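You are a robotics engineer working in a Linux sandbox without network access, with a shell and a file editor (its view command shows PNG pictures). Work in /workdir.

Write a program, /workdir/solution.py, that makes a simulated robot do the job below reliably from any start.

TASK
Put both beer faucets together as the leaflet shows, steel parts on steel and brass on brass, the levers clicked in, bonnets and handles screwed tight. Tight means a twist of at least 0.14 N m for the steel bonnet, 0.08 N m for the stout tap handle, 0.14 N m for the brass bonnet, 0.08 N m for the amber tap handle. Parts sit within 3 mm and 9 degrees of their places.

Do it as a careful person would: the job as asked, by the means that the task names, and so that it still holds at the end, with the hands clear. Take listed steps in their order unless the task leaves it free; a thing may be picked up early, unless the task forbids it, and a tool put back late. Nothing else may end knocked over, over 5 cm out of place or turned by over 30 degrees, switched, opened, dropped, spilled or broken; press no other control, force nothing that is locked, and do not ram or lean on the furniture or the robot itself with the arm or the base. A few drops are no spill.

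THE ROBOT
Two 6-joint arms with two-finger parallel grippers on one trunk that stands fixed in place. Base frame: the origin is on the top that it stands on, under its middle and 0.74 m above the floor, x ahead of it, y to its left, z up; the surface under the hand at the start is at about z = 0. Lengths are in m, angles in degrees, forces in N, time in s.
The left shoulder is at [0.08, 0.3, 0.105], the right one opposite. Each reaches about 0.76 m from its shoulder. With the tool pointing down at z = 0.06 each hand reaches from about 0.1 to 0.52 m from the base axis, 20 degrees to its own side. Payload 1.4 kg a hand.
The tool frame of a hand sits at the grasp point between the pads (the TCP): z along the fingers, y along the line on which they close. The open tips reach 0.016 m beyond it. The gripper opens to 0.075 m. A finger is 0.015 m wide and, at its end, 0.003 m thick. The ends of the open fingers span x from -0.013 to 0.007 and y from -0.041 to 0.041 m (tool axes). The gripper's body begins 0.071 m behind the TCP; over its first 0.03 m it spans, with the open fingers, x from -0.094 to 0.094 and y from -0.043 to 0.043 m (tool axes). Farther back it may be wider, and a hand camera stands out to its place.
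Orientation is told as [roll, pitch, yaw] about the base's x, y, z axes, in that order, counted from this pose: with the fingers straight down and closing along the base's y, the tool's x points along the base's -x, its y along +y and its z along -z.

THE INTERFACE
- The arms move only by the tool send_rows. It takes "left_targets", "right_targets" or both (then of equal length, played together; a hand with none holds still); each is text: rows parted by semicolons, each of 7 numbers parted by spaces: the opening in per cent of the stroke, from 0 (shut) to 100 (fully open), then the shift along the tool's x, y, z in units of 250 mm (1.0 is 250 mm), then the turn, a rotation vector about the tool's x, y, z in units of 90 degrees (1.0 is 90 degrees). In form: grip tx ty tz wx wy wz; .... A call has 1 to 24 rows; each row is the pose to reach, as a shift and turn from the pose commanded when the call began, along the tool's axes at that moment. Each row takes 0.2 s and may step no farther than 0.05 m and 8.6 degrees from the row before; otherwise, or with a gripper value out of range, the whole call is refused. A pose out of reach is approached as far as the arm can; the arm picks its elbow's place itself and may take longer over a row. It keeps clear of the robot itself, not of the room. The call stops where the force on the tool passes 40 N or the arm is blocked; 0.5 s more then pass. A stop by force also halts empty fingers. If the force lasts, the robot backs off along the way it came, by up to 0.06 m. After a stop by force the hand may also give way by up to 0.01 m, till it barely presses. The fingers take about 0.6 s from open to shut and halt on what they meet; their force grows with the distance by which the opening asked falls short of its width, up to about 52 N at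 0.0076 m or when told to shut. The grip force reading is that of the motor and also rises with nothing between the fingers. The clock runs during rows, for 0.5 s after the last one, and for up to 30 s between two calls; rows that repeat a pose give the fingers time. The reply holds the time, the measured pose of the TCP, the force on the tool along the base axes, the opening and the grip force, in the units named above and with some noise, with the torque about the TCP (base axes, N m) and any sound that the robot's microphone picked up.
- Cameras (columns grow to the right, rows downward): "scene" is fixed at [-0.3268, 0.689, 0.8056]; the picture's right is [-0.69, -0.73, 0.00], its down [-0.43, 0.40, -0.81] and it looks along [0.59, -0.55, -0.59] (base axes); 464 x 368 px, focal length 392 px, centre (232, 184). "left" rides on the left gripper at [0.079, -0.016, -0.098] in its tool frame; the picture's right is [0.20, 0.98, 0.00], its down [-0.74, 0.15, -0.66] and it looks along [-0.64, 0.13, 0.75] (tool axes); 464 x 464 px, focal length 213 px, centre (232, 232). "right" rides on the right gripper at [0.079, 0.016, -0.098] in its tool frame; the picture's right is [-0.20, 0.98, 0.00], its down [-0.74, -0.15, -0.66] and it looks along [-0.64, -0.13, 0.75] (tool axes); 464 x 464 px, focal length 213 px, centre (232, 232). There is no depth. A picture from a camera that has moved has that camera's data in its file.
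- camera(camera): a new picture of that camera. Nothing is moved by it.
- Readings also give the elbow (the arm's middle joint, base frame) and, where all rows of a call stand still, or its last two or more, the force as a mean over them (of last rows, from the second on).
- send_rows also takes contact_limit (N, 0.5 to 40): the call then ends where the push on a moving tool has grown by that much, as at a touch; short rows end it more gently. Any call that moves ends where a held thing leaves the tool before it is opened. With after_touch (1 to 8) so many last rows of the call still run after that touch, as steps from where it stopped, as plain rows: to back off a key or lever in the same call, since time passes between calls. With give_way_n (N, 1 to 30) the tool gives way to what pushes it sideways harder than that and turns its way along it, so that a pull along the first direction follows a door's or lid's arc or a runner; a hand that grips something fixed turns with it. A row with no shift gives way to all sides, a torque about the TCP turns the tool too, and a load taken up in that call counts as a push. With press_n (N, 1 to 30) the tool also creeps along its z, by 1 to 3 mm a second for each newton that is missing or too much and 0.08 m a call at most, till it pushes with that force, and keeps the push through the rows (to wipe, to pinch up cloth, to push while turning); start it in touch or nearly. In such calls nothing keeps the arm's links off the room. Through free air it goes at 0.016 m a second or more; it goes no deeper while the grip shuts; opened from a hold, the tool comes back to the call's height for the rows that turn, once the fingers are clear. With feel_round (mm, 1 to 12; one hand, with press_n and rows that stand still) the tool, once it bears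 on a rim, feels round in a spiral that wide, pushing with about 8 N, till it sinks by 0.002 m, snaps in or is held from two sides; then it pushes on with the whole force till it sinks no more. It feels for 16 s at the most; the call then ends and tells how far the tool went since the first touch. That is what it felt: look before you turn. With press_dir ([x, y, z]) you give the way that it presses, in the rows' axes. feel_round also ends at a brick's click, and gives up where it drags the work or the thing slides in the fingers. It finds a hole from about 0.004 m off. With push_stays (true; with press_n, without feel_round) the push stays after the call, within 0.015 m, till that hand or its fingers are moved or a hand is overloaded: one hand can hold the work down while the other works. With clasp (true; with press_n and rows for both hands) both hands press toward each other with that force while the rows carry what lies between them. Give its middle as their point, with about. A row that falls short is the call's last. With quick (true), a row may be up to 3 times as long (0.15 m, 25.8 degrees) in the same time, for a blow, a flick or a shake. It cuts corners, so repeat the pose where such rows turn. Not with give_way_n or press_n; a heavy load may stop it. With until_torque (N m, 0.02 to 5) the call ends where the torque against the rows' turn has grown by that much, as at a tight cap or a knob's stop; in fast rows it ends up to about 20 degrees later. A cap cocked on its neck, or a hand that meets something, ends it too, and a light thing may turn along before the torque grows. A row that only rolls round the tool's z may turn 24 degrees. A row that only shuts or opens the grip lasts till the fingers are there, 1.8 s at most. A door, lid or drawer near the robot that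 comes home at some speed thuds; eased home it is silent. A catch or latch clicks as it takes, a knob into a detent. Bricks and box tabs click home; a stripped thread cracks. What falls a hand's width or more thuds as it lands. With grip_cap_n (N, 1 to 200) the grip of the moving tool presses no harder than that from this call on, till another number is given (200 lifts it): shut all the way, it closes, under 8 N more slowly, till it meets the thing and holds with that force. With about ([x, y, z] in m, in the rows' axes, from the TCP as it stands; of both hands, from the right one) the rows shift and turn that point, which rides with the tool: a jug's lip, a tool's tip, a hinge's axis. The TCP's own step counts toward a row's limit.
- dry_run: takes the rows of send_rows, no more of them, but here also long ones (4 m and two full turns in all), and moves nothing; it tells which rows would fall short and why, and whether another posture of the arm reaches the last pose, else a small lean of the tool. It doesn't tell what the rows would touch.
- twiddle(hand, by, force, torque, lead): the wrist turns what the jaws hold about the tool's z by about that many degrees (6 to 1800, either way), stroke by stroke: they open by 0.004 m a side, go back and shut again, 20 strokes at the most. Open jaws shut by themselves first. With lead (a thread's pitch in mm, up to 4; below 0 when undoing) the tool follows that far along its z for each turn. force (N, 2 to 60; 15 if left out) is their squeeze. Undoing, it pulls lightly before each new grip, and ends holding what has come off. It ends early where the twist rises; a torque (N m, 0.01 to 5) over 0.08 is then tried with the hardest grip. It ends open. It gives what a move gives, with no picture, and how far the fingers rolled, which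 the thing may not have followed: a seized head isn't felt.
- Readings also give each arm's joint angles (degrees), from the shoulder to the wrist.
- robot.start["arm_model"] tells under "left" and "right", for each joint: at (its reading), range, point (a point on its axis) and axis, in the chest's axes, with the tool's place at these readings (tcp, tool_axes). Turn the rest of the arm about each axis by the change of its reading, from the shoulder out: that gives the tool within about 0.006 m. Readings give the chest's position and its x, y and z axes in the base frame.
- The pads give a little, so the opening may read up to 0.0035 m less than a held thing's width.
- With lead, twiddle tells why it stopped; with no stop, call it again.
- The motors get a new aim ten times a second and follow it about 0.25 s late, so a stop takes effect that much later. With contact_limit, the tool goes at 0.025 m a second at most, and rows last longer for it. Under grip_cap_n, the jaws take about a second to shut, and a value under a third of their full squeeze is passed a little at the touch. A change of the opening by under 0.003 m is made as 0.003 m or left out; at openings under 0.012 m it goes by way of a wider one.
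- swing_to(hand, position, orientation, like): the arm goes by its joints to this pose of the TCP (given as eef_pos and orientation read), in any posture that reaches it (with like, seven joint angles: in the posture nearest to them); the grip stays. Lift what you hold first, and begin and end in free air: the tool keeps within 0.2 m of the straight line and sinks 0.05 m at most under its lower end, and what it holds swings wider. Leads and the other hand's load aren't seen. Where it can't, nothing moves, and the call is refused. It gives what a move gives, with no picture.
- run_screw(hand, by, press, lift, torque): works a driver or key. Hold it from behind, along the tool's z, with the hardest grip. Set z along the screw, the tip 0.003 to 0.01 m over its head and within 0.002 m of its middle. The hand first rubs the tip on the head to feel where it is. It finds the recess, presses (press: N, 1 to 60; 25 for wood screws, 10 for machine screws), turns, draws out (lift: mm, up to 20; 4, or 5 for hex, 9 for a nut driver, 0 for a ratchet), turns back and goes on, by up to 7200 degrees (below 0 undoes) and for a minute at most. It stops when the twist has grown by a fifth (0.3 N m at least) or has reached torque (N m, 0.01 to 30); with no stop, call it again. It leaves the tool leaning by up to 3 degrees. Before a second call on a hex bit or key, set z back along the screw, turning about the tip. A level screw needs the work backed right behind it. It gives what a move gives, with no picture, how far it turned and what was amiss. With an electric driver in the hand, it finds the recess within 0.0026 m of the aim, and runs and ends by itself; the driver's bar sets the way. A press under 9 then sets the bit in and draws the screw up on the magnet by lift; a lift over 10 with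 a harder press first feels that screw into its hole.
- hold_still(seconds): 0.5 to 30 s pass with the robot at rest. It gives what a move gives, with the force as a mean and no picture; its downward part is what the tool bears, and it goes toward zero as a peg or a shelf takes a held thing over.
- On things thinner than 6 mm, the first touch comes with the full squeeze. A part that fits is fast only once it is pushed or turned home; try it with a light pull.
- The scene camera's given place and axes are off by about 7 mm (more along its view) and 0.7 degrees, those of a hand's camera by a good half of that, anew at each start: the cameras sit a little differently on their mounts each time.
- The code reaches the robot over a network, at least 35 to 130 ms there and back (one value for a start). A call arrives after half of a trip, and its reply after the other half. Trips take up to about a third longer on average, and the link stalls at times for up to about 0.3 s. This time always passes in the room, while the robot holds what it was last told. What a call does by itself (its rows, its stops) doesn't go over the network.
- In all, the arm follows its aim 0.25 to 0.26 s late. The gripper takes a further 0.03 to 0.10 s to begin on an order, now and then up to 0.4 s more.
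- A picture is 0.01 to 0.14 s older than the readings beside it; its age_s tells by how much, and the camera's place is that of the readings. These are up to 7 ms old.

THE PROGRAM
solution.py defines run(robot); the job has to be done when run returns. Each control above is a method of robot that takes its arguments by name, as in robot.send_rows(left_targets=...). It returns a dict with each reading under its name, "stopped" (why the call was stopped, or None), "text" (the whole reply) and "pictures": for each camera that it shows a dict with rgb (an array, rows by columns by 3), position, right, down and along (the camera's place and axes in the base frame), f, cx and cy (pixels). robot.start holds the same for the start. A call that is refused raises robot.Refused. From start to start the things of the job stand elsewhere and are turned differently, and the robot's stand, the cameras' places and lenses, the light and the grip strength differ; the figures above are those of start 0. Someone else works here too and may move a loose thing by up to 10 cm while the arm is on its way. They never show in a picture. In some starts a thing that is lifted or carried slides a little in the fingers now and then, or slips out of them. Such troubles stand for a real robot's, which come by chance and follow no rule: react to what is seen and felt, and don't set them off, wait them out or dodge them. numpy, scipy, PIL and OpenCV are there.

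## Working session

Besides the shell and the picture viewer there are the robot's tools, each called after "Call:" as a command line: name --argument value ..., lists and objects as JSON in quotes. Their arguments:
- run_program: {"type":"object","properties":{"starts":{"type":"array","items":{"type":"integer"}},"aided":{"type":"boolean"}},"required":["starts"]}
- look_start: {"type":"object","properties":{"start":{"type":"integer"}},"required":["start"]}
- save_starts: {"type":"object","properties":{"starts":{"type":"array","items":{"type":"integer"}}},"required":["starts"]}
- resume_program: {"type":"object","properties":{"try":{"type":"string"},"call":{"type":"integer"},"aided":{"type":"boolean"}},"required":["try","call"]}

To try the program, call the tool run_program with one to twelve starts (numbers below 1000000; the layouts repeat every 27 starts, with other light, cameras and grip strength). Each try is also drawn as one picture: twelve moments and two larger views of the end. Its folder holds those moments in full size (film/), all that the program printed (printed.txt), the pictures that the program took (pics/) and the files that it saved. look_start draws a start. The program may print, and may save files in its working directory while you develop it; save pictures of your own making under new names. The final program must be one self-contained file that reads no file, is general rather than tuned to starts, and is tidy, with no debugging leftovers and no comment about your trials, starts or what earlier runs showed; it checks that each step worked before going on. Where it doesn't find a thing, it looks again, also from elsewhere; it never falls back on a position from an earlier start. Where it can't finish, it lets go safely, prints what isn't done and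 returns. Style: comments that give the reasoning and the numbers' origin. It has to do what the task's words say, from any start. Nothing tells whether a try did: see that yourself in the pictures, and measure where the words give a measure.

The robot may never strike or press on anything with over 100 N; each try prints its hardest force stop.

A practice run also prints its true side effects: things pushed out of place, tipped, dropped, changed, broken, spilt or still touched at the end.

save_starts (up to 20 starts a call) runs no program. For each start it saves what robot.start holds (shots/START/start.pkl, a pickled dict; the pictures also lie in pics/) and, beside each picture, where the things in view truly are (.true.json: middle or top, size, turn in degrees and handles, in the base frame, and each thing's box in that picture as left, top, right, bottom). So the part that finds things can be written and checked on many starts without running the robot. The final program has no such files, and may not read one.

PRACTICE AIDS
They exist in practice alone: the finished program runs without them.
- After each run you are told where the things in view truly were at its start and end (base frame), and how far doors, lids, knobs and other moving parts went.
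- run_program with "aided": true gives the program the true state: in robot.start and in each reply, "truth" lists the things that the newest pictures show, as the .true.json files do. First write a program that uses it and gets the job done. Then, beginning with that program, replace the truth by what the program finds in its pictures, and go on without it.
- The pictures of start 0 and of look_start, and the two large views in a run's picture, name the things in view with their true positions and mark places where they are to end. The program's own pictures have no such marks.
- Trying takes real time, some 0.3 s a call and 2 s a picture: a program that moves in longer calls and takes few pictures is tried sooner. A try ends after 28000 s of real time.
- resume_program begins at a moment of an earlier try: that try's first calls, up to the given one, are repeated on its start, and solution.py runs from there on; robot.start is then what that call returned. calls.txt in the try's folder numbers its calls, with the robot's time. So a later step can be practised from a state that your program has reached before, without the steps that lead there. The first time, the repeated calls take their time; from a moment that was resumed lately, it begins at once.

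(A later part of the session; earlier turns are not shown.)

```bash
cd /workdir; cat src/f_find.py
```

```text
# ======================================================================================
# Finding things. Colours are judged against the green mat in the same picture, which
# takes out each camera's exposure and colour cast.
# ======================================================================================

GREY_FROM_MAT = np.array([0.2, 0.12])  # log red/green and blue/green of anything colourless
PAINTS = ("grey", "white", "black", "brass", "red", "blue")


def ramp(x, zero, one):
    return np.clip((x - zero) / (one - zero), 0, 1)


def paint(view, mat):
    """Gives the view a share of each paint for each pixel; returns the mat's log colour."""
    logs = np.log(blurred(view.rgb, 0.5) + 8)
    light, tint = logs[..., 1], logs[..., ::2] - logs[..., 1:2]
    pixels = np.stack(np.meshgrid(*[np.arange(4.0, side, 6) for side in light.shape[::-1]]), -1)
    on_table = level_distance(view.on_level(pixels, 0), STAND_GUESS) < 0.5
    colours = sample(np.dstack([light, tint]), pixels[on_table & view.shows(pixels)])
    if mat is None:
        colours = colours[(colours[:, 1] < -0.07) & (colours[:, 2] < -0.05)]
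    else:
        colours = colours[np.linalg.norm(colours[:, 1:] - mat[1:], axis=1) < 0.07]
    if len(colours) > 150:
        mat = np.median(colours, 0)
    elif mat is None:
        raise Trouble("the mat isn't in view")
    light, tint = light - mat[0], tint - mat[1:]
    red, blue = tint[..., 0], tint[..., 1]
    # The ramps run from the mat's and grey's scatter to the lower quartile of each material.
    paints = {"brass": ramp(-blue, 0.08, 0.5), "blue": ramp(blue - red, 0.1, 0.65),
              "red": ramp(red, 0.35, 0.8) * ramp(blue, -0.4, -0.25)}
    colourless = ramp(sum(paints.values()), 0.5, 0)
    grey = tint @ GREY_FROM_MAT / (GREY_FROM_MAT @ GREY_FROM_MAT)
    # Toward the lamps the mat has a pale sheen, so each pixel is judged against the mat near it.
    bare = ((grey < 0.72) & (colourless > 0.8)).astype(np.float32)
    sheen = np.clip(blurred(grey * bare, 15) / (blurred(bare, 15) + 0.01), 0, 0.65)
    paints["grey"] = ramp((grey - sheen) / (1 - sheen), 0.1, 0.9) * colourless
    paints["white"] = paints["grey"] * ramp(light, -0.1, 0.2)
    paints["black"] = paints["grey"] * ramp(light, -0.05, -0.7)
    view.paints = np.dstack([255 * paints[name] for name in PAINTS]).astype(np.uint8)
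    return mat


def repaint(view, bright, dark, marks):
    """Tells grey parts from the colourless fixtures that they lie on, given as solids.

    On a dark one a part is what isn't black. On a bright one it is what has fine shading,
    away from the fixture's own edges and marks.
    """
    def covered(solids, margin):
        return view.silhouette([solid.hull(margin) for solid in solids])

    grey, black = (view.paints[..., PAINTS.index(name)] for name in ("grey", "black"))
    light = np.log(view.rgb.mean(-1) + 25)
    shading = ramp(blurred(abs(blurred(light, 0.6) - blurred(light, 1.8)), 1), 0.018, 0.07)
    tops = [Solid(slab.middle + slab.half * UP, slab.half * [1, 1, 0], slab.axes) for slab in bright]
    plain = cv2.erode(covered(tops, 0), disc(4)) > cv2.dilate(covered(dark + marks, 0.5 * MM), disc(4))
    on_bright = cv2.dilate(covered(bright, 0.5 * MM), disc(1)) > 0
    on_dark = np.where(on_bright, cv2.erode(covered(dark, 0), disc(2)), covered(dark, 5 * MM)) > 0
    grey[:] = np.where(on_dark, grey - np.minimum(2.0 * black, grey),
                       np.where(on_bright, grey * cv2.erode(shading, disc(1)) * plain, grey))


class Part:
    """A thing to be fitted. `foot` and `axis` tell where it lies, as far as that is known."""

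    def __init__(self, name, shape, paints, mirrors=False):
        self.name, self.shape, self.mirrors = name, shape, mirrors
        self.paints = [PAINTS.index(name) for name in paints]
        self.is_rod = shape.length > 0.03
        self.foot = self.axis = None
        self.faucet = None  # once it is on one
        self.doubts = []  # places where a close look didn't bear it out

    def lying(self, foot, axis):
        """A copy of the part in another pose."""
        ghost = copy.copy(self)
        ghost.foot, ghost.axis = foot, axis
        return ghost

    def lowest(self):
        """The height of the part's lowest point."""
        heights, radii = self.shape.profile.T
        slant = np.hypot(*self.axis[:2])
        return (self.foot[2] + heights * self.axis[2] - radii * slant).min()

    def middle(self):
        return self.foot + self.shape.length / 2 * self.axis

    def solids(self):
        ends = {LEVER: (0, 6.5, 21, 60.8), HANDLE: (0, 15, 45, 75, 104)}.get(self.shape)
        ends = np.array(ends) * MM if ends else (0, self.shape.length)
        return [Solid.rod(self.foot + low * self.axis, self.foot + high * self.axis,
                          self.shape.radius_at(np.linspace(low, high, 9)).max())
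                for low, high in zip(ends, ends[1:])]

    def share(self, paints):
        return np.minimum(paints[..., self.paints].sum(-1, dtype=np.float32) / 255, 1)

    def outline(self, view, foot, axes):
        eye = (view.place - foot) @ axes
        spacing = 1.5 * np.linalg.norm(eye) / view.f
        edges = (self.shape.horizon(eye, axes[2], spacing) if self.mirrors
                 else self.shape.edges(eye, spacing))
        # In a picture of its own paint a part is bright; in full colour any step will do.
        return Edges(edges.points, edges.tangents, edges.outward, 0 if view.rgb.ndim == 3 else -1)

    def fit(self, views, foot, axis, shifts, turns, reaches, frame=np.eye(3), by_paint=True):
        """Refines a pose. Gives it with the contrast (0 to 1) along its outline in each view.

        `shifts` and `turns` are the pose's spreads along and about the axes of `frame`.
        """
        if by_paint:
            views = [view.showing(100 * self.share(view.paints)) for view in views]
        pivot = self.shape.length / 2 * UP
        middle, start = foot + pivot[2] * axis, axes_about(axis)

        def pose(x):
            axes = from_rotvec(frame @ x[3:6]) @ start
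            return middle + frame @ x[:3] - axes @ pivot, axes

        def placed(edges, x):
            # Blur swells or shrinks an outline all round; x[6] takes that up.
            return Edges(edges.points + x[6] * edges.outward, edges.tangents, edges.outward,
                         edges.polarity).moved(*pose(x))

        def model(x):
            return [(view, None, placed(edges, x),
                     lambda y, view=view, edges=edges: view.pixels(placed(edges, y).points))
                    for view in views for edges in [self.outline(view, *pose(x))]]

        spread = np.r_[np.ones(3) * shifts, np.ones(3) * turns + 1e-5, 0.15 * MM]
        x = fit_edges(model, spread, reaches).x
        contrasts = [contrast_along(view, *edges.in_picture(view)) for view, _, edges, _ in model(x)]
        return pose(x)[0], pose(x)[1][:, 2], np.array(contrasts)

    def seek(self, views, foot, axis, frame):
        """Like fit, against any background, for a part that may have slid or pivoted in the jaws.

        It is sought within 9 mm and 18 degrees in the x-z plane of `frame`.
        """
        middle, best = foot + self.shape.length / 2 * axis, (-np.inf, foot, axis)
        slides = np.stack(np.meshgrid(np.arange(-9, 9.1, 1.2), 0, np.arange(-9, 9.1, 1.2)), -1)
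        slides = slides.reshape(-1, 3) * MM @ frame.T
        for angle in np.arange(-18, 18.1, 1.5) * DEG:
            turned = from_rotvec(angle * frame[:, 1]) @ axis
            place, axes = middle - self.shape.length / 2 * turned, axes_about(turned)
            # Of outlines that show alike, the one nearer to the old pose is the likelier.
            scores = -0.1 * abs(angle) - 3 * np.linalg.norm(slides, axis=1)
            for view in views:
                edges = self.outline(view, place, axes).moved(place, axes)[::2]
                scores += np.nan_to_num(contrast_along(
                    view, view.pixels(edges.points + slides[:, None]), edges.in_picture(view)[1]))
            best = max(best, (scores.max(), place + slides[scores.argmax()], turned),
                       key=lambda pose: pose[0])
        return self.fit(views, *best[1:], 2 * MM, 2 * DEG, (3, 2, 1.5, 1.5), by_paint=False)


def contrast_along(view, pixels, normals):
    """The mean step (0 to 1) across outlines; NaN where too little of one is in view."""
    seen = view.shows(pixels)
    step = sample(view.rgb, pixels - 1.2 * normals) - sample(view.rgb, pixels + 1.8 * normals)
    step = np.tanh(np.linalg.norm(step, axis=-1) / 50) if view.rgb.ndim == 3 else step / 100
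    return (step * seen).sum(-1) / np.where(seen.mean(-1) > 0.3, seen.sum(-1), np.nan)


def make_parts():
    """The twelve parts, the larger of each colour first."""
    return [Part("amber handle", HANDLE, ("red", "brass")), Part("stout handle", HANDLE, ("black",)),
            Part("brass bonnet", BONNET, ("brass",)), Part("brass lever", LEVER, ("brass",)),
            Part("brass collar", COLLAR, ("brass",)),
            Part("first cup", CUP, ("blue",)), Part("second cup", CUP, ("blue",)),
            Part("steel bonnet", BONNET, ("grey",), True), Part("steel lever", LEVER, ("grey",), True),
            Part("first seat", SEAT, ("grey",)), Part("second seat", SEAT, ("grey",)),
            Part("steel collar", COLLAR, ("grey",), True)]


class Map:
    """Paints on level planes, averaged over views. What lies in a plane adds up sharply."""

    CELL = 1.3 * MM
    CORNER, SIZE = np.array([-0.07, -0.54]), (831, 531)  # rows run along x, columns along y

    def __init__(self, views):
        self.views, self.levels = views, {}
        rows, columns = np.indices(self.SIZE[::-1])
        self.points = np.dstack([self.CORNER + self.CELL * np.dstack([rows, columns]), 0 * rows])

    def level(self, z):
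        """The mean paints (0 to 255) in this plane, and how well each cell was seen."""
        if z not in self.levels:
            total = np.zeros(self.SIZE[::-1] + (len(PAINTS) + 1,), np.float32)
            for view in self.views:
                pixels = np.indices(view.blocked.shape)[::-1].transpose(1, 2, 0)
                steep = np.maximum(-view.rays(pixels)[..., 2], 0)
                # Steep rays smear tall things least; near ones show most detail.
                weight = steep**7 * (0.25 / view.place[2])**3 * view.shows(pixels)
                layers = np.dstack([view.paints * weight[..., None], weight]).astype(np.float32)
                to_plane = np.c_[[0, self.CELL, 0], [self.CELL, 0, 0],
                                 np.r_[self.CORNER, z] - view.place]
                camera = np.c_[view.f * np.eye(3, 2), np.r_[view.centre, 1]] @ view.axes.T
                for first in (0, 4):
                    total[..., first:first + 4] += cv2.warpPerspective(
                        layers[..., first:first + 4], camera @ to_plane, self.SIZE,
                        flags=cv2.INTER_LINEAR | cv2.WARP_INVERSE_MAP)
            self.levels[z] = total[..., :-1] / np.maximum(total[..., -1:], 0.01), total[..., -1]
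        return self.levels[z]

    def cells(self, points):
        return (points[:, 1::-1] - self.CORNER[::-1]) / self.CELL

    def footprint(self, solids, margin):
        mask = np.zeros(self.SIZE[::-1], np.uint8)
        for solid in solids:
            cells = self.cells(solid.hull(margin))
            cv2.fillConvexPoly(mask, cv2.convexHull((4 * cells).astype(np.int32)), 1, shift=2)
        return mask > 0

    def match(self, image, depth, reach, yaws, count):
        """The best places and yaws for a footprint in an image of shares.

        depth(x, y) tells how far a point lies within the footprint. A match is filled inside
        and empty in a band around; cells that are NaN count as undecided.
        """
        undecided = np.isnan(image).astype(np.float32)
        image = np.nan_to_num(image, nan=0.35).astype(np.float32)
        side = int(reach / self.CELL) + 5
        x, y = self.CELL * (np.indices((2 * side + 1,) * 2) - side)
        best, best_yaw = np.full(image.shape, -1.0), np.zeros(image.shape)
        for yaw in yaws:
            inside = depth(x * np.cos(yaw) + y * np.sin(yaw), y * np.cos(yaw) - x * np.sin(yaw))
            core, band = inside > 0, (inside < -2 * MM) & (inside > -6 * MM)
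            score = cv2.filter2D(image, -1, core / core.sum() - 0.7 * band / band.sum())
            score[cv2.filter2D(undecided, -1, core / core.sum()) > 0.7] = 0
            best_yaw[score > best] = yaw
            best = np.maximum(best, score)
        found = []
        for _ in range(count):
            cell = np.unravel_index(best.argmax(), best.shape)
            found.append((best[cell], self.points[cell], best_yaw[cell]))
            best[level_distance(self.points, self.points[cell]) < max(reach, 12 * MM)] = -1
        return found

    def best_views(self, point, count):
        """Near views of the point, from directions as different as may be."""
        views = [view for view in self.views if view.shows(view.pixels(point), 10)
                 and (point - view.place) @ view.axes[:, 2] > 0]
        ways = np.array([view.place - point for view in views]).reshape(-1, 3)
        merit, chosen = np.sqrt(abs(unit(ways)[:, 2])) / np.linalg.norm(ways, axis=1), []
        for _ in range(min(count, len(views))):
            chosen.append(merit.argmax())
            merit *= np.minimum(np.linalg.norm(unit(ways) - unit(ways[chosen[-1]]), axis=1), 0.5)**0.3
        return [views[k] for k in chosen]


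def rectangle(half):
    return lambda x, y: np.minimum(half[0] - abs(x), half[1] - abs(y))


def find_robot(map_):
    """The place and axes of the robot's fixed parts, from the dark plates under its arms.

    The calibrated frame hangs on the joints, and lies up to a centimetre off those plates.
    """
    paints, seen = map_.level(2 * MM)
    black = np.where(seen < 0.01, np.nan, paints[..., PAINTS.index("black")] / 255)
    plates = []
    for expected in ARM_PLATE * [[1, 1, 1], [1, -1, 1]]:
        near = (abs(map_.points - expected) < ARM_PLATE_HALF + 25 * MM).all(-1)
        (score, middle, _), = map_.match(np.where(near, black, 0), rectangle(ARM_PLATE_HALF), 0.11,
                                         np.arange(-3, 4) * DEG, 1)
        plates.append(middle if score > 0.2 else expected)
    axes = turn(2, azimuth(plates[0] - plates[1]) - np.pi / 2)
    return np.mean(plates, 0) - ARM_PLATE[0] * axes[:, 0], axes


BOARD_HALF = np.array([60, 35, 5]) * MM


def find_boards(map_, known):
    """Solids for each drying board: its slab, its socket and its peg."""
    paints, _ = map_.level(10 * MM)
    white = paints[..., PAINTS.index("white")] / 255
    white[map_.footprint(known, 0)] = 0
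    boards = []
    for score, middle, yaw in map_.match(white, rectangle(BOARD_HALF), 0.07,
                                         np.arange(0, 180, 2) * DEG, 2):
        if score > 0.45:
            # The socket's shaded bore tells that end from the peg's.
            ends = [middle + 30 * MM * heading(yaw + flip) for flip in (0, np.pi)]
            socket, peg = sorted(ends, key=lambda end: white[
                level_distance(map_.points, end) < 13 * MM].mean())
            boards.append([Solid(middle + BOARD_HALF * UP, BOARD_HALF, turn(2, yaw)),
                           Solid.rod(socket, socket + 27 * MM * UP, 14 * MM),
                           Solid.rod(peg, peg + 27 * MM * UP, 6 * MM)])
    return boards


def find_cards(map_):
    """The footprints of the leaflet and the card, which stand at the table's far side."""
    paints, seen = map_.level(2 * MM)
    taken = ((paints[..., [0, 3, 4, 5]].sum(-1) > 150) & (seen > 0.01)).astype(np.uint8)
    taken = cv2.morphologyEx(taken, cv2.MORPH_CLOSE, np.ones((3, 3)))
    taken = cv2.morphologyEx(taken, cv2.MORPH_OPEN, disc(13))
    count, labels = cv2.connectedComponents(taken)
    cards = []
    for label in range(1, count):
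        points = map_.points[labels == label]
        if points[:, 0].max() < 0.58:  # a board or the stand: cards run on past the map's edge
            continue
        hull = points[cv2.convexHull(points[:, :2].astype(np.float32), returnPoints=False)[:, 0]]
        sides = np.roll(hull, -1, 0) - hull
        # Going round the hull anticlockwise, its front runs toward -y.
        front = (-sides[:, 1] - abs(sides[:, 0])).argmax()
        axes = turn(2, azimuth(sides[front]) + np.pi / 2)
        local = (points - hull[front]) @ axes
        across = local[local[:, 0] < 0.04, 1]
        low, high = across.min() - 0.01, across.max() + 0.01
        low, high = (low, high + 0.3) if hull[front, 1] > 0 else (low - 0.3, high)
        cards.append(Solid.box((0, low, 0), (0.3, high, 2 * MM)).moved(hull[front], axes))
    return cards


def card_solid(footprint):
    """The room that a card takes: 0.3 m high, and leaning back by more than 15 degrees."""
    depth, width, _ = footprint.half
    return Solid.box((0, -width, 0), (0.3, width, 0.31)).moved(
        footprint.middle - depth * footprint.axes[:, 0], footprint.axes @ turn(1, 15 * DEG))


def find_part(map_, part, known, alike, support):
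    """The best pose for this part outside the known solids, led by its contrast.

    The solids in `alike` have its paint themselves; support(point) is the height of the ground.
    """
    shape, guesses = part.shape, []
    alike = map_.footprint(alike, 1.5 * MM)
    heights = {HANDLE: (13, 22), LEVER: (9, 17)}.get(shape, shape.length / MM + np.array([0, 12]))
    for z in np.round(heights) * MM:
        paints, seen = map_.level(z)
        image = part.share(paints)
        image[(seen < 0.01) | alike | map_.footprint(known, 1.5 * MM)] = np.nan
        if part.is_rod:
            def depth(x, y):
                return np.minimum(shape.radius_at(x + shape.length / 2) - abs(y) - 0.8 * MM,
                                  shape.length / 2 - abs(x))
            found = map_.match(image, depth, shape.length / 2, np.arange(0, 360, 6) * DEG, 3)
            guesses += [(score, middle + (z - 2 * MM) * UP - shape.length / 2 * axis, axis)
                        for score, middle, yaw in found for axis in (heading(yaw), -heading(yaw))]
        else:
            def depth(x, y):
                off = np.hypot(x, y)
                return np.where(off < 5 * MM, -1 * MM, shape.radius - off)
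            guesses += [(score, middle + support(middle) * UP, UP)
                        for score, middle, _ in map_.match(image, depth, shape.radius, [0], 5)
                        if abs(support(middle) + shape.length - z) < 6 * MM]
    best = (0.0, None, None)
    enough = max([0.12] + [0.4 * guess[0] for guess in guesses if not part.doubts])
    for score, foot, axis in guesses:
        views = map_.best_views(foot + shape.length / 2 * axis, 6)
        if score > enough and views:
            spread = (4 * MM, 6 * DEG) if part.is_rod else ([2 * MM, 2 * MM, 0.5 * MM], 0)
            foot, axis, contrasts = part.fit(views, foot, axis, *spread, (4, 3, 3, 2, 1.5))
            spine = foot + np.linspace(0, shape.length, 9)[:, None] * axis
            if all(solid.distance(spine[4]) > 0 for solid in known):
                # An outline that a fixture of the same paint could lend it counts half; so
                # does one sunk in the table, or one that a close look didn't bear out before.
                lent = sample(alike.astype(np.float32), map_.cells(spine)).mean()
                flaws = (lent**2 + (part.lying(foot, axis).lowest() < -3.5 * MM)
                         + sum(level_distance(spine[4], place) < 15 * MM for place in part.doubts))
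                best = max(best, (np.median(np.nan_to_num(contrasts)) / 2**flaws, foot, axis),
                           key=lambda pose: pose[0])
    return best
```

```bash
cd /workdir; cat src/g_scene.py src/h_plan.py
```

```text
# ======================================================================================
# The scene: looking at the table, and keeping track of what lies where
# ======================================================================================

BALL = unit(np.array([way for way in np.ndindex(3, 3, 3) if way != (1, 1, 1)]) - 1.0)
# Everything within the arms' working reach, up to the cards.
TABLE_SPOTS = np.stack(np.meshgrid(np.arange(-0.01, 0.535, 0.015), np.arange(-0.465, 0.47, 0.015),
                                   [0.005]), -1).reshape(-1, 3)
TABLE_EDGE = Solid.box((-0.2, -0.7, 0), (-0.035, 0.7, 0.03))
FOUND = 0.27  # contrast along an outline: parts show 0.35 to 0.9, chance fits stay under 0.2


class Scene:
    def __init__(self, robot):
        self.robot = robot
        self.arms = {side: Arm(robot, side) for side in (1, -1)}
        self.room = Room(self.arms)
        self.calibration = Calibration(self.arms)
        self.parts = make_parts()
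        self.mats = {1: None, -1: None}
        self.cards, self.boards = [], []
        # Until they are seen, the stand and the cards get all the room that they might take.
        self.room.solids["stand"] = [Solid.box((0.13, -0.21, 0), (0.42, 0.21, 0.135))]
        self.room.solids["cards"] = [Solid.box((0.45, -0.7, 0), (0.8, 0.7, 0.3))]

    def put(self, part, foot, axis=UP):
        """Records where a part is; a foot of None says that this isn't known."""
        part.foot, part.axis = foot, axis
        self.room.solids[part.name] = [] if foot is None else part.solids()

    def loose_parts(self):
        return [part for part in self.parts if part.faucet is None and part.foot is not None]

    def snapshot(self, arm):
        view = arm.look()
        view.postures = {side: (other.motors.copy(), other.width) for side, other in self.arms.items()}
        return view

    def prepare(self, view):
        """Masks what hides the table in a view, and sorts its colours."""
        self.arms[view.side].repose(view)
        fixed = self.room.solids["robot"] + self.room.solids["stand"]
        bodies = [hull for solid in fixed for hull in [solid.hull(1.5 * MM)]
                  if hull[:, 2].max() > LITTER]
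        bodies += [card_solid(card).hull(3 * MM) for card in self.cards]
        for side, (motors, width) in view.postures.items():
            places, radii = self.room.balls(self.arms[side], motors, width, NO_LOAD)
            keep = np.arange(len(radii)) < 8 if side == view.side else radii > 3 * MM
            bodies += list(places[keep, None] + 1.1 * radii[keep, None, None] * BALL)
        view.blocked |= view.silhouette(bodies)
        self.mats[view.side] = paint(view, self.mats[view.side])
        plate, tray, *rest = self.room.solids["stand"]
        repaint(view, [plate] + self.boards[::3], [tray] + self.robot_feet(),
                rest + self.boards[1::3] + self.boards[2::3])
        return view

    def look(self, arm):
        return self.prepare(self.snapshot(arm))

    def calibrate(self):
        """Has each hand camera view the stand from a dozen unlike postures. Gives the views."""
        room, calibration, views = self.room, self.calibration, []
        for arm in self.arms.values():
            calibration.measure_mount(arm, [arm.posed(self.robot.start["pictures"][arm.name])])
            arm.follow([arm.motors_for(np.array([0.33, 0.3 * arm.side, 0.15]), tool_axes(0, 10 * DEG))])
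        for arm in self.arms.values():
            own, good = [], 0
            for _ in range(24):
                if good == 0:
                    postures, eyes = room.viewpoints(arm, np.array([0.3, 0, 0.1]), (0.28, 0.33),
                                                     (25 * DEG, 55 * DEG), margin=0.03)
                    merit = -abs(postures - arm.motors).max(1) - 5 * (eyes[:, 2] < 0.28)
                else:
                    middle = stand_frame(calibration.stand)[0] + 0.07 * UP
                    postures, eyes = room.viewpoints(arm, middle, (0.17, 0.30), (10 * DEG, 60 * DEG))
                    merit = -0.25 * abs(postures - arm.motors).max(1)
                if own:
                    # The first steps are small, so that the model so far still finds the edges.
                    used = np.array([view.motors for view in own])
                    novelty = np.linalg.norm(postures[:, None] - used, axis=-1).min(1)
                    merit += np.minimum(novelty, 0.5 if good < 3 else np.inf) * (1 if good else 3)
                if not room.visit(arm, postures, merit):
                    continue
                own.append(self.snapshot(arm))
                reaches = (10, 7, 5, 3, 2, 1.5) if good < 4 else (4, 3, 2, 1.5)
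                if calibration.sight(own[-1], good == 0, reaches):
                    good += 1
                    if good in (3, 12):
                        calibration.measure_mount(arm, own)
                    calibration.solve()
                    room.solids["stand"] = [solid.moved(*stand_frame(calibration.stand))
                                            for solid in stand_solids()]
                if good == 12:
                    break
            if good < 7:
                raise Trouble(f"the {arm.name} camera can't make out the faucet stand")
            views += own
            room.park(arm)
        return [self.prepare(view) for view in views]

    def survey(self, spots, views=()):
        """Adds views till each spot was seen from two sides, as far as the arms can manage."""
        room, views = self.room, list(views)
        others = [name for name in room.solids if name not in ("robot", "stand")]
        spots = spots[room.distance(spots, others) > 12 * MM]
        tries = np.zeros(len(spots))

        def ways_from(view):
            way = view.place - spots
            distance = np.linalg.norm(way, axis=1)
            good = (view.shows(view.pixels(spots), 8) & (distance < 0.36)
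                    & (way[:, 2] > 0.55 * distance) & (way @ view.axes[:, 2] < -0.02))
            return np.where(good[:, None], unit(way), np.nan)

        ways = [np.full(spots.shape, np.nan)] + [ways_from(view) for view in views]
        for arm in self.arms.values():
            for _ in range(25):
                count = np.isfinite(ways).all(-1).sum(0)
                mean = np.nansum(ways, 0) / np.maximum(count, 1)[:, None]
                spread = np.sqrt(np.nansum((ways - mean)**2, (0, 2)))
                need = 0.5 * (count == 0) + 0.5 * ramp(spread, 0.35, 0)
                need *= (need > 0.15) & (tries < 2) & (spots[:, 1] * arm.side > -0.03)
                if not need.any():
                    break
                needy = np.flatnonzero(need)
                nearness = np.exp(-(level_distance(spots[needy, None], spots[needy]) / 0.09)**2)
                k = needy[(nearness @ need[needy]).argmax()]
                tries[level_distance(spots, spots[k]) < 0.025] += 1
                room.park(self.arms[-arm.side])
                if self.view_from_afar(arm, spots[k], [way[k] for way in ways], others):
                    views.append(self.look(arm))
                    ways.append(ways_from(views[-1]))
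        return views

    def view_from_afar(self, arm, spot, earlier_ways, ignore):
        postures, eyes = self.room.viewpoints(arm, spot, (0.2, 0.3), (0, 45 * DEG), 8000)
        clear = self.room.in_sight(arm, postures, eyes, spot, ignore)
        postures, ways = postures[clear], unit(eyes[clear] - spot)
        novelty = np.linalg.norm(ways[:, None] - np.nan_to_num(earlier_ways, nan=9), axis=-1).min(1)
        return self.room.visit(arm, postures, np.minimum(novelty, 0.6) - 0.3 * np.arccos(ways[:, 2])
                               - 0.1 * abs(postures - arm.motors).max(1))

    def take_stock(self, views):
        """Finds the cards, the boards and all parts that aren't on a faucet."""
        map_ = Map(views)
        place, axes = find_robot(map_)
        log("robot", place / MM, azimuth(axes[:, 0]) / DEG)
        self.room.solids["robot"] = [solid.moved(place, axes) for solid in robot_solids()]
        self.cards = self.cards or find_cards(map_)
        if self.cards:
            self.room.solids["cards"] = [card_solid(card) for card in self.cards]
        self.boards = sum(find_boards(map_, self.room.solids["stand"] + self.robot_feet() + self.cards), [])
        self.room.solids["boards"] = self.boards
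        for part in self.loose_parts():
            self.put(part, None)
        self.find_missing(Map([self.prepare(view) for view in views]))

    def robot_feet(self):
        return [solid for solid in self.room.solids["robot"] if solid.hull()[:, 2].min() < 0.01]

    def support(self, point):
        """The height of the mat, or of the low fixture that lies at this point."""
        column = point * [1, 1, 0] + np.arange(0, LITTER, 0.5 * MM)[:, None] * UP
        inside = self.room.distance(column, [part.name for part in self.parts]) < 0.1 * MM
        return column[inside, 2].max(initial=0)

    def find_missing(self, map_):
        dark = self.robot_feet() + self.room.solids["stand"]
        for part in self.parts:
            if part.foot is None and part.faucet is None:
                known = self.cards + [TABLE_EDGE] + [solid for other in self.loose_parts()
                                                     for solid in other.solids()]
                alike = dark if PAINTS.index("black") in part.paints else []
                contrast, foot, axis = find_part(map_, part, known, alike, self.support)
                log("find", part.name, f"{contrast:.2f}", None if foot is None else foot / MM, axis)
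                if contrast > FOUND:
                    self.put(part, foot, axis)

    def look_round(self, middle):
        """Finds anew what lies round a place, after a part wasn't there or one was in the way."""
        # A part may have been moved by 0.1 m, and reaches up to 0.05 m from its middle.
        map_ = Map(self.survey(TABLE_SPOTS[level_distance(TABLE_SPOTS, middle) < 0.15]))
        for part in self.loose_parts():
            views = map_.best_views(part.middle(), 4)
            if level_distance(part.middle(), middle) < 0.11 and views and not self.refit(part, views[::-1]):
                self.put(part, None)
        self.find_missing(map_)

    def close_views(self, arm, part):
        """Two near pictures of a part from directions well apart."""
        middle, views = part.middle(), []
        nearest = 0.09 + part.is_rod * part.shape.length / 3
        for extra in (0.05, 0.05, 0.15, 0.15):
            postures, eyes = self.room.viewpoints(arm, middle, (nearest, nearest + extra),
                                                  (15 * DEG, 50 * DEG), 20000, 12 * MM)
            clear = self.room.in_sight(arm, postures, eyes, middle + 4 * MM * UP, [part.name])
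            postures, eyes = postures[clear], eyes[clear]
            merit = -np.linalg.norm(eyes - middle, axis=1) - 0.02 * abs(postures - arm.motors).max(1)
            for view in views:
                merit += 0.1 * np.linalg.norm(unit(eyes - middle) - unit(view.place - middle), axis=1)
            if self.room.visit(arm, postures, merit):
                views.append(self.look(arm))
            if len(views) == 2:
                break
        return views

    def refit(self, part, views, reaches=(12, 8, 5, 3, 2, 1.5), ground=None, either_way=False):
        """Refines a part's pose; tells whether the last view, and most others, still show it.

        `ground` is the height at which the table was felt.
        """
        guesses, sink = [(part.foot, part.axis)], 2 * MM
        if not part.is_rod:
            # From views close together the height is unsure, but a ring stands on the ground.
            ground, sink = (self.support(part.middle()), 1 * MM) if ground is None else (ground, 0.1 * MM)
            guesses = [(part.foot + (ground - part.lowest()) * UP, part.axis)]
        elif either_way:
            guesses.append((part.foot + part.shape.length * part.axis, -part.axis))
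        spread = [5 * MM, 5 * MM, sink], 5 * DEG * part.is_rod
        foot, axis, contrasts = max((part.fit(views, *guess, *spread, reaches) for guess in guesses),
                                    key=lambda fit: np.nansum(fit[2]))
        seen = contrasts[np.isfinite(contrasts)]
        log("refit", part.name, (foot - part.foot) / MM, contrasts)
        if not len(seen) or min(seen[-1], np.median(seen)) < 0.75 * FOUND:
            return False
        self.put(part, foot, axis)
        return True


# ======================================================================================
# Holds, and which of them lead from where a part lies to its place on a faucet
# ======================================================================================

TIP_CORNERS = np.array([(5.6, 0, 15.6), (-7, 0, 15.6)]) * MM  # as the table feels them
FACINGS = np.arange(-180, 180, 7.5) * DEG
LIFT = 45 * MM  # from a part on the table up to where the arm may travel
RAISE = 15 * MM  # so much of that way is straight up in any case


class Hold:
    """How a part sits in the jaws: its foot in the tool frame, and the lean that stands it up."""

    def __init__(self, foot, lean, bank=0.0):
        self.foot, self.lean, self.bank = foot, lean, bank
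        self.axis = tool_axes(0, lean, bank)[2]

    @staticmethod
    def on(arm, foot, axis, centred=True):
        """The hold of a hand on a part in this pose. Closing jaws centre it and turn it square."""
        tcp, axes = arm.pose()
        foot, axis = np.array([foot - tcp, axis]) @ axes * [1, not centred, 1]
        return Hold(foot, np.arctan2(-axis[0], -axis[2]), np.arcsin(axis[1]))

    @staticmethod
    def from_end(lean, gap):
        """The fingers reach down a part till `gap` above its foot."""
        hold = Hold(np.array([-0.7 + 4 * np.sin(lean), 0, 15.6]) * MM, lean)
        return Hold(hold.foot + (hold.gap() - gap) * hold.axis, lean)

    @staticmethod
    def from_side(lean, height, depth):
        """The fingers cross a part at this height and reach `depth` past its axis."""
        hold = Hold(TIP_CORNERS.mean(0), lean)
        across = np.sign(lean) * np.array([-np.cos(lean), 0, np.sin(lean)])
        beyond = ((TIP_CORNERS - hold.foot) @ across).max()
        return Hold(hold.foot + (beyond - depth) * across - height * hold.axis, lean)

    def slid(self, way):
        return Hold(self.foot + way * self.axis, self.lean, self.bank)

    def gap(self):
        return ((TIP_CORNERS - self.foot) @ self.axis).min()

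    def tool(self, foot, facing, frame=np.eye(3)):
        """The tool's pose with the part's foot there and its axis along the frame's z."""
        axes = frame @ tool_axes(facing, self.lean, self.bank)
        tcp = foot - axes @ self.foot
        return tcp, np.broadcast_to(axes, tcp.shape + (3,))

    def part_pose(self, arm):
        tcp, axes = arm.pose()
        return tcp + axes @ self.foot, axes @ self.axis

    def balls(self, shape):
        if shape.length < 0.03:
            return np.array([[*(self.foot + shape.length / 2 * self.axis),
                              np.hypot(shape.radius, shape.length / 2) - 1 * MM]])
        heights = np.linspace(3 * MM, shape.length - 4 * MM, 9)
        return np.c_[self.foot + heights[:, None] * self.axis, shape.radius_at(heights)]


class Fitting:
    """How a kind of part goes on. Heights are of its foot, in mm above the neck's rim.

    top: what it has to clear; mouth: where it catches if it is off centre; end: how far it
    goes in by itself; home: where it belongs. `force` is the grip that carries it.
    """

    def __init__(self, top, mouth, end, home, force):
        self.top, self.mouth, self.end, self.home = np.array([top, mouth, end, home]) * MM
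        self.force = force


STEM = 35.4  # the top of a lever that is clicked in
FITTINGS = {SEAT: Fitting(0, 0, -3.1, -25.4, 25), LEVER: Fitting(0, 0, -12.5, -25.4, 40),
            CUP: Fitting(STEM, STEM, -3.1, -7.5, 25), BONNET: Fitting(STEM, STEM - 13, -4, -8, 25),
            COLLAR: Fitting(STEM, STEM, 9.3, 9.3, 25), HANDLE: Fitting(STEM, STEM, 27.7, 23.3, 40)}
RING_GAP = 3.1 * MM  # a ring stands out this far under the fingertips


class Faucet:
    def __init__(self, metal, beer, rim):
        self.metal, self.beer, self.rim = metal, beer, rim

    def at(self, height):
        return self.rim + np.multiply.outer(height, UP)


class Pick:
    """A way to take a part: by this arm with this hold, from this side of it."""

    def __init__(self, arm, hold, spin, width, opening, way_out, merit):
        self.arm, self.hold, self.spin, self.merit = arm, hold, spin, merit
        self.width, self.opening, self.way_out = width, opening, way_out

    def tool(self, part):
        return self.hold.tool(part.foot, self.spin, part_frame(part.axis))


def part_frame(axis):
    """Axes with z along a part; where it lies, x points down."""
    if axis[2] > 0.7:
        return from_rotvec(np.cross(UP, axis))
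    down = unit(axis * axis[2] - UP)
    return np.stack([down, np.cross(axis, down), axis], 1)


def holds_for(part):
    """Holds that the table allows, each with its spins, the part's width there and a merit.

    The camera on one side and the gripper's body on the other let the tool lean from -28 to
    38 degrees over the table.
    """
    shape = part.shape
    if part.axis[2] > 0.7:
        # At the necks the wrist's range asks for some 22 degrees.
        return [(Hold.from_end(lean * DEG, RING_GAP), FACINGS, 2 * shape.radius, -abs(lean - 22) / 80)
                for lean in (22, 29, 36, 12, 0, -12, -22)]
    # A lever by its stem, a handle near its middle: lower down, the fingers would meet the faucet.
    height, depth = {LEVER: (38 * MM, 3.8 * MM), HANDLE: (55 * MM, 7.5 * MM)}.get(
        shape, (shape.length / 2, 4 * MM))
    heights = height + np.array([0, 8, -8, 16, -16])[:1 + 2 * part.is_rod + 2 * (shape is HANDLE)] * MM
    spins = np.array([0, -8, 8, -16, 16, -24, 24]) * DEG
    return [(Hold.from_side(lean * DEG, at, depth), spins + np.pi * (lean < 0),
             2 * shape.radius_at(at), -abs(abs(lean) - 64) / 200 - abs(at - height) / (80 * MM))
            for lean in (64, 72, 81, 90, 102, 115, -64, -77, -90, -102, -115) for at in heights]


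class Planner:
    def __init__(self, scene):
        self.scene, self.room = scene, scene.room
        self.spurned = {side: np.zeros((0, 6)) for side in scene.arms}  # postures that failed

    def spurn(self, arm, tcp, axes):
        self.spurned[arm.side] = np.r_[self.spurned[arm.side], [arm.motors_for(tcp, axes)]]

    def is_spurned(self, arm, motors):
        return (abs(motors[..., None, :] - self.spurned[arm.side]).max(-1) < 4 * DEG).any(-1)

    def comfort(self, arm, tcps, axes, opening, ignore=()):
        """How well (up to 1; under 0: not at all) the arm can take each row of tool poses."""
        motors = arm.motors_for(tcps, axes)
        merit = np.minimum((joint_room(motors) - 2.5 * DEG) / (12 * DEG), 1).min(-1)
        merit[self.is_spurned(arm, motors).any(-1)] = -1
        usable = merit > 0
        gaps = self.room.clearance(arm, motors[usable].reshape(-1, 6), opening, NO_LOAD, ignore, True)
        gaps = gaps.reshape(-1, motors.shape[-2]).min(-1)
        # Near the ends of the wrist's sway, small moves of the tool take large ones of the joints.
        sway = abs(motors[usable, :, 4] - np.pi / 2).max(-1)
        merit[usable] = np.minimum(merit[usable], gaps / (6 * MM)) * (1 - (sway / 1.6)**2)
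        return merit

    def at_faucet(self, arm, hold, faucet, heights, opening, ignore=()):
        """The comfort of each of FACINGS, with the held part's foot at these heights."""
        tcps, axes = hold.tool(faucet.at(np.array(heights)), FACINGS[:, None])
        return self.comfort(arm, tcps, axes, opening, ignore)

    def ways_on(self, arm, hold, part, faucet, width):
        fitting = FITTINGS[part.shape]
        heights = fitting.top + 15 * MM, fitting.end + 4 * MM
        return self.at_faucet(arm, hold, faucet, heights, width + 8 * MM, [part.name])

    def picks(self, part, arms, faucet=None, ignore=(), known=None):
        """Ways to take a part, best first; with a faucet, only those that bring it there."""
        picks, known = [], {} if known is None else known
        for (hold, spins, width, merit), arm in itertools.product(holds_for(part), arms):
            key = arm.side, hold.lean, *hold.foot
            if faucet and key not in known:
                known[key] = self.ways_on(arm, hold, part, faucet, width).max() if hold.lean > 0 else -1
            onward = known[key] if faucet else 1
            if onward <= 0:
                continue
            outward = (part.middle() - arm_foot(arm.side)) * [1, 1, 0]
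            # Close to its own foot the hand has no room straight up; far out it sees poorly.
            way_out = LIFT * (UP + unit(outward) * (np.linalg.norm(outward) < 0.15))
            merit -= max(np.linalg.norm(outward) - 0.35, 0) * 2
            tcps, axes = hold.tool(part.foot, spins[:, None], part_frame(part.axis))
            for slack, way, cost in ((13 * MM, way_out, 0), (7 * MM, way_out, 0.25),
                                     (10 * MM, 1.5 * RAISE * UP, 0.35)):
                path = tcps + np.array([0 * UP, RAISE * UP, way])
                comfort = self.comfort(arm, path, np.broadcast_to(axes, path.shape + (3,)),
                                       width + slack, [part.name, *ignore])
                worth = (np.sqrt(np.maximum(comfort, 0) * onward) + merit - cost
                         - (part.axis[2] < 0.7) * abs(np.sin(spins)))
                picks += [Pick(arm, hold, spins[k], width, width + slack, way, worth[k])
                          for k in np.flatnonzero(comfort > 0)]
        return sorted(picks, key=lambda pick: -pick.merit)

    def resting_places(self, arm, part, hold, opening, faucet):
        """Poses on the bare mat, best first, that a held part can be brought to.

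        With a faucet, only those from which it can then be taken straight there.
        """
        spots, known = TABLE_SPOTS[::7], {}
        free = self.room.distance(spots, [part.name], 0.1) - part.is_rod * part.shape.length / 2
        away = level_distance(spots, arm_foot(arm.side))
        merit = (np.minimum(free, 0.06) - 0.3 * abs(away - 0.24)
                 - 0.05 * level_distance(spots, arm.pose()[0]))
        usable = (free > 0.025) & (spots[:, 0] > 0.08) & (abs(spots[:, 1]) < 0.42)
        for spot in spots[usable][np.argsort(-merit[usable])][:40]:
            outward = azimuth(spot - arm_foot(arm.side))
            for yaw in outward + np.array([0, 30, -30, 60, -60, 90, -90, 120, -120]) * DEG:
                ghost = part.lying(*resting_pose(part, spot, yaw))
                spin = np.pi * (hold.lean < 0) if part.is_rod else yaw
                tcp, axes = hold.tool(ghost.foot, spin, part_frame(ghost.axis))
                if (self.comfort(arm, tcp + np.array([[[0], [LIFT]]]) * UP, np.array([[axes] * 2]),
                                 opening, [part.name])[0] > 0.25
                        and (not faucet or any(onward.merit > 0.4 for onward in self.picks(
                            ghost, self.scene.arms.values(), faucet, known=known)[:1]))):
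                    yield ghost.foot, ghost.axis, spin


def resting_pose(part, spot, yaw):
    """Foot and axis of a part that rests on the mat, a rod with its top toward `yaw`."""
    if not part.is_rod:
        return spot * [1, 1, 0], UP
    # A lever rests on its ball and its top end, a handle on its ferrule and its belly.
    slope, height = (-4.2 * DEG, 8.8 * MM) if part.shape is LEVER else (3 * DEG, 9 * MM)
    axis = heading(yaw) * np.cos(slope) + UP * np.sin(slope)
    return spot * [1, 1, 0] + height * UP - part.shape.length / 2 * heading(yaw), axis
```

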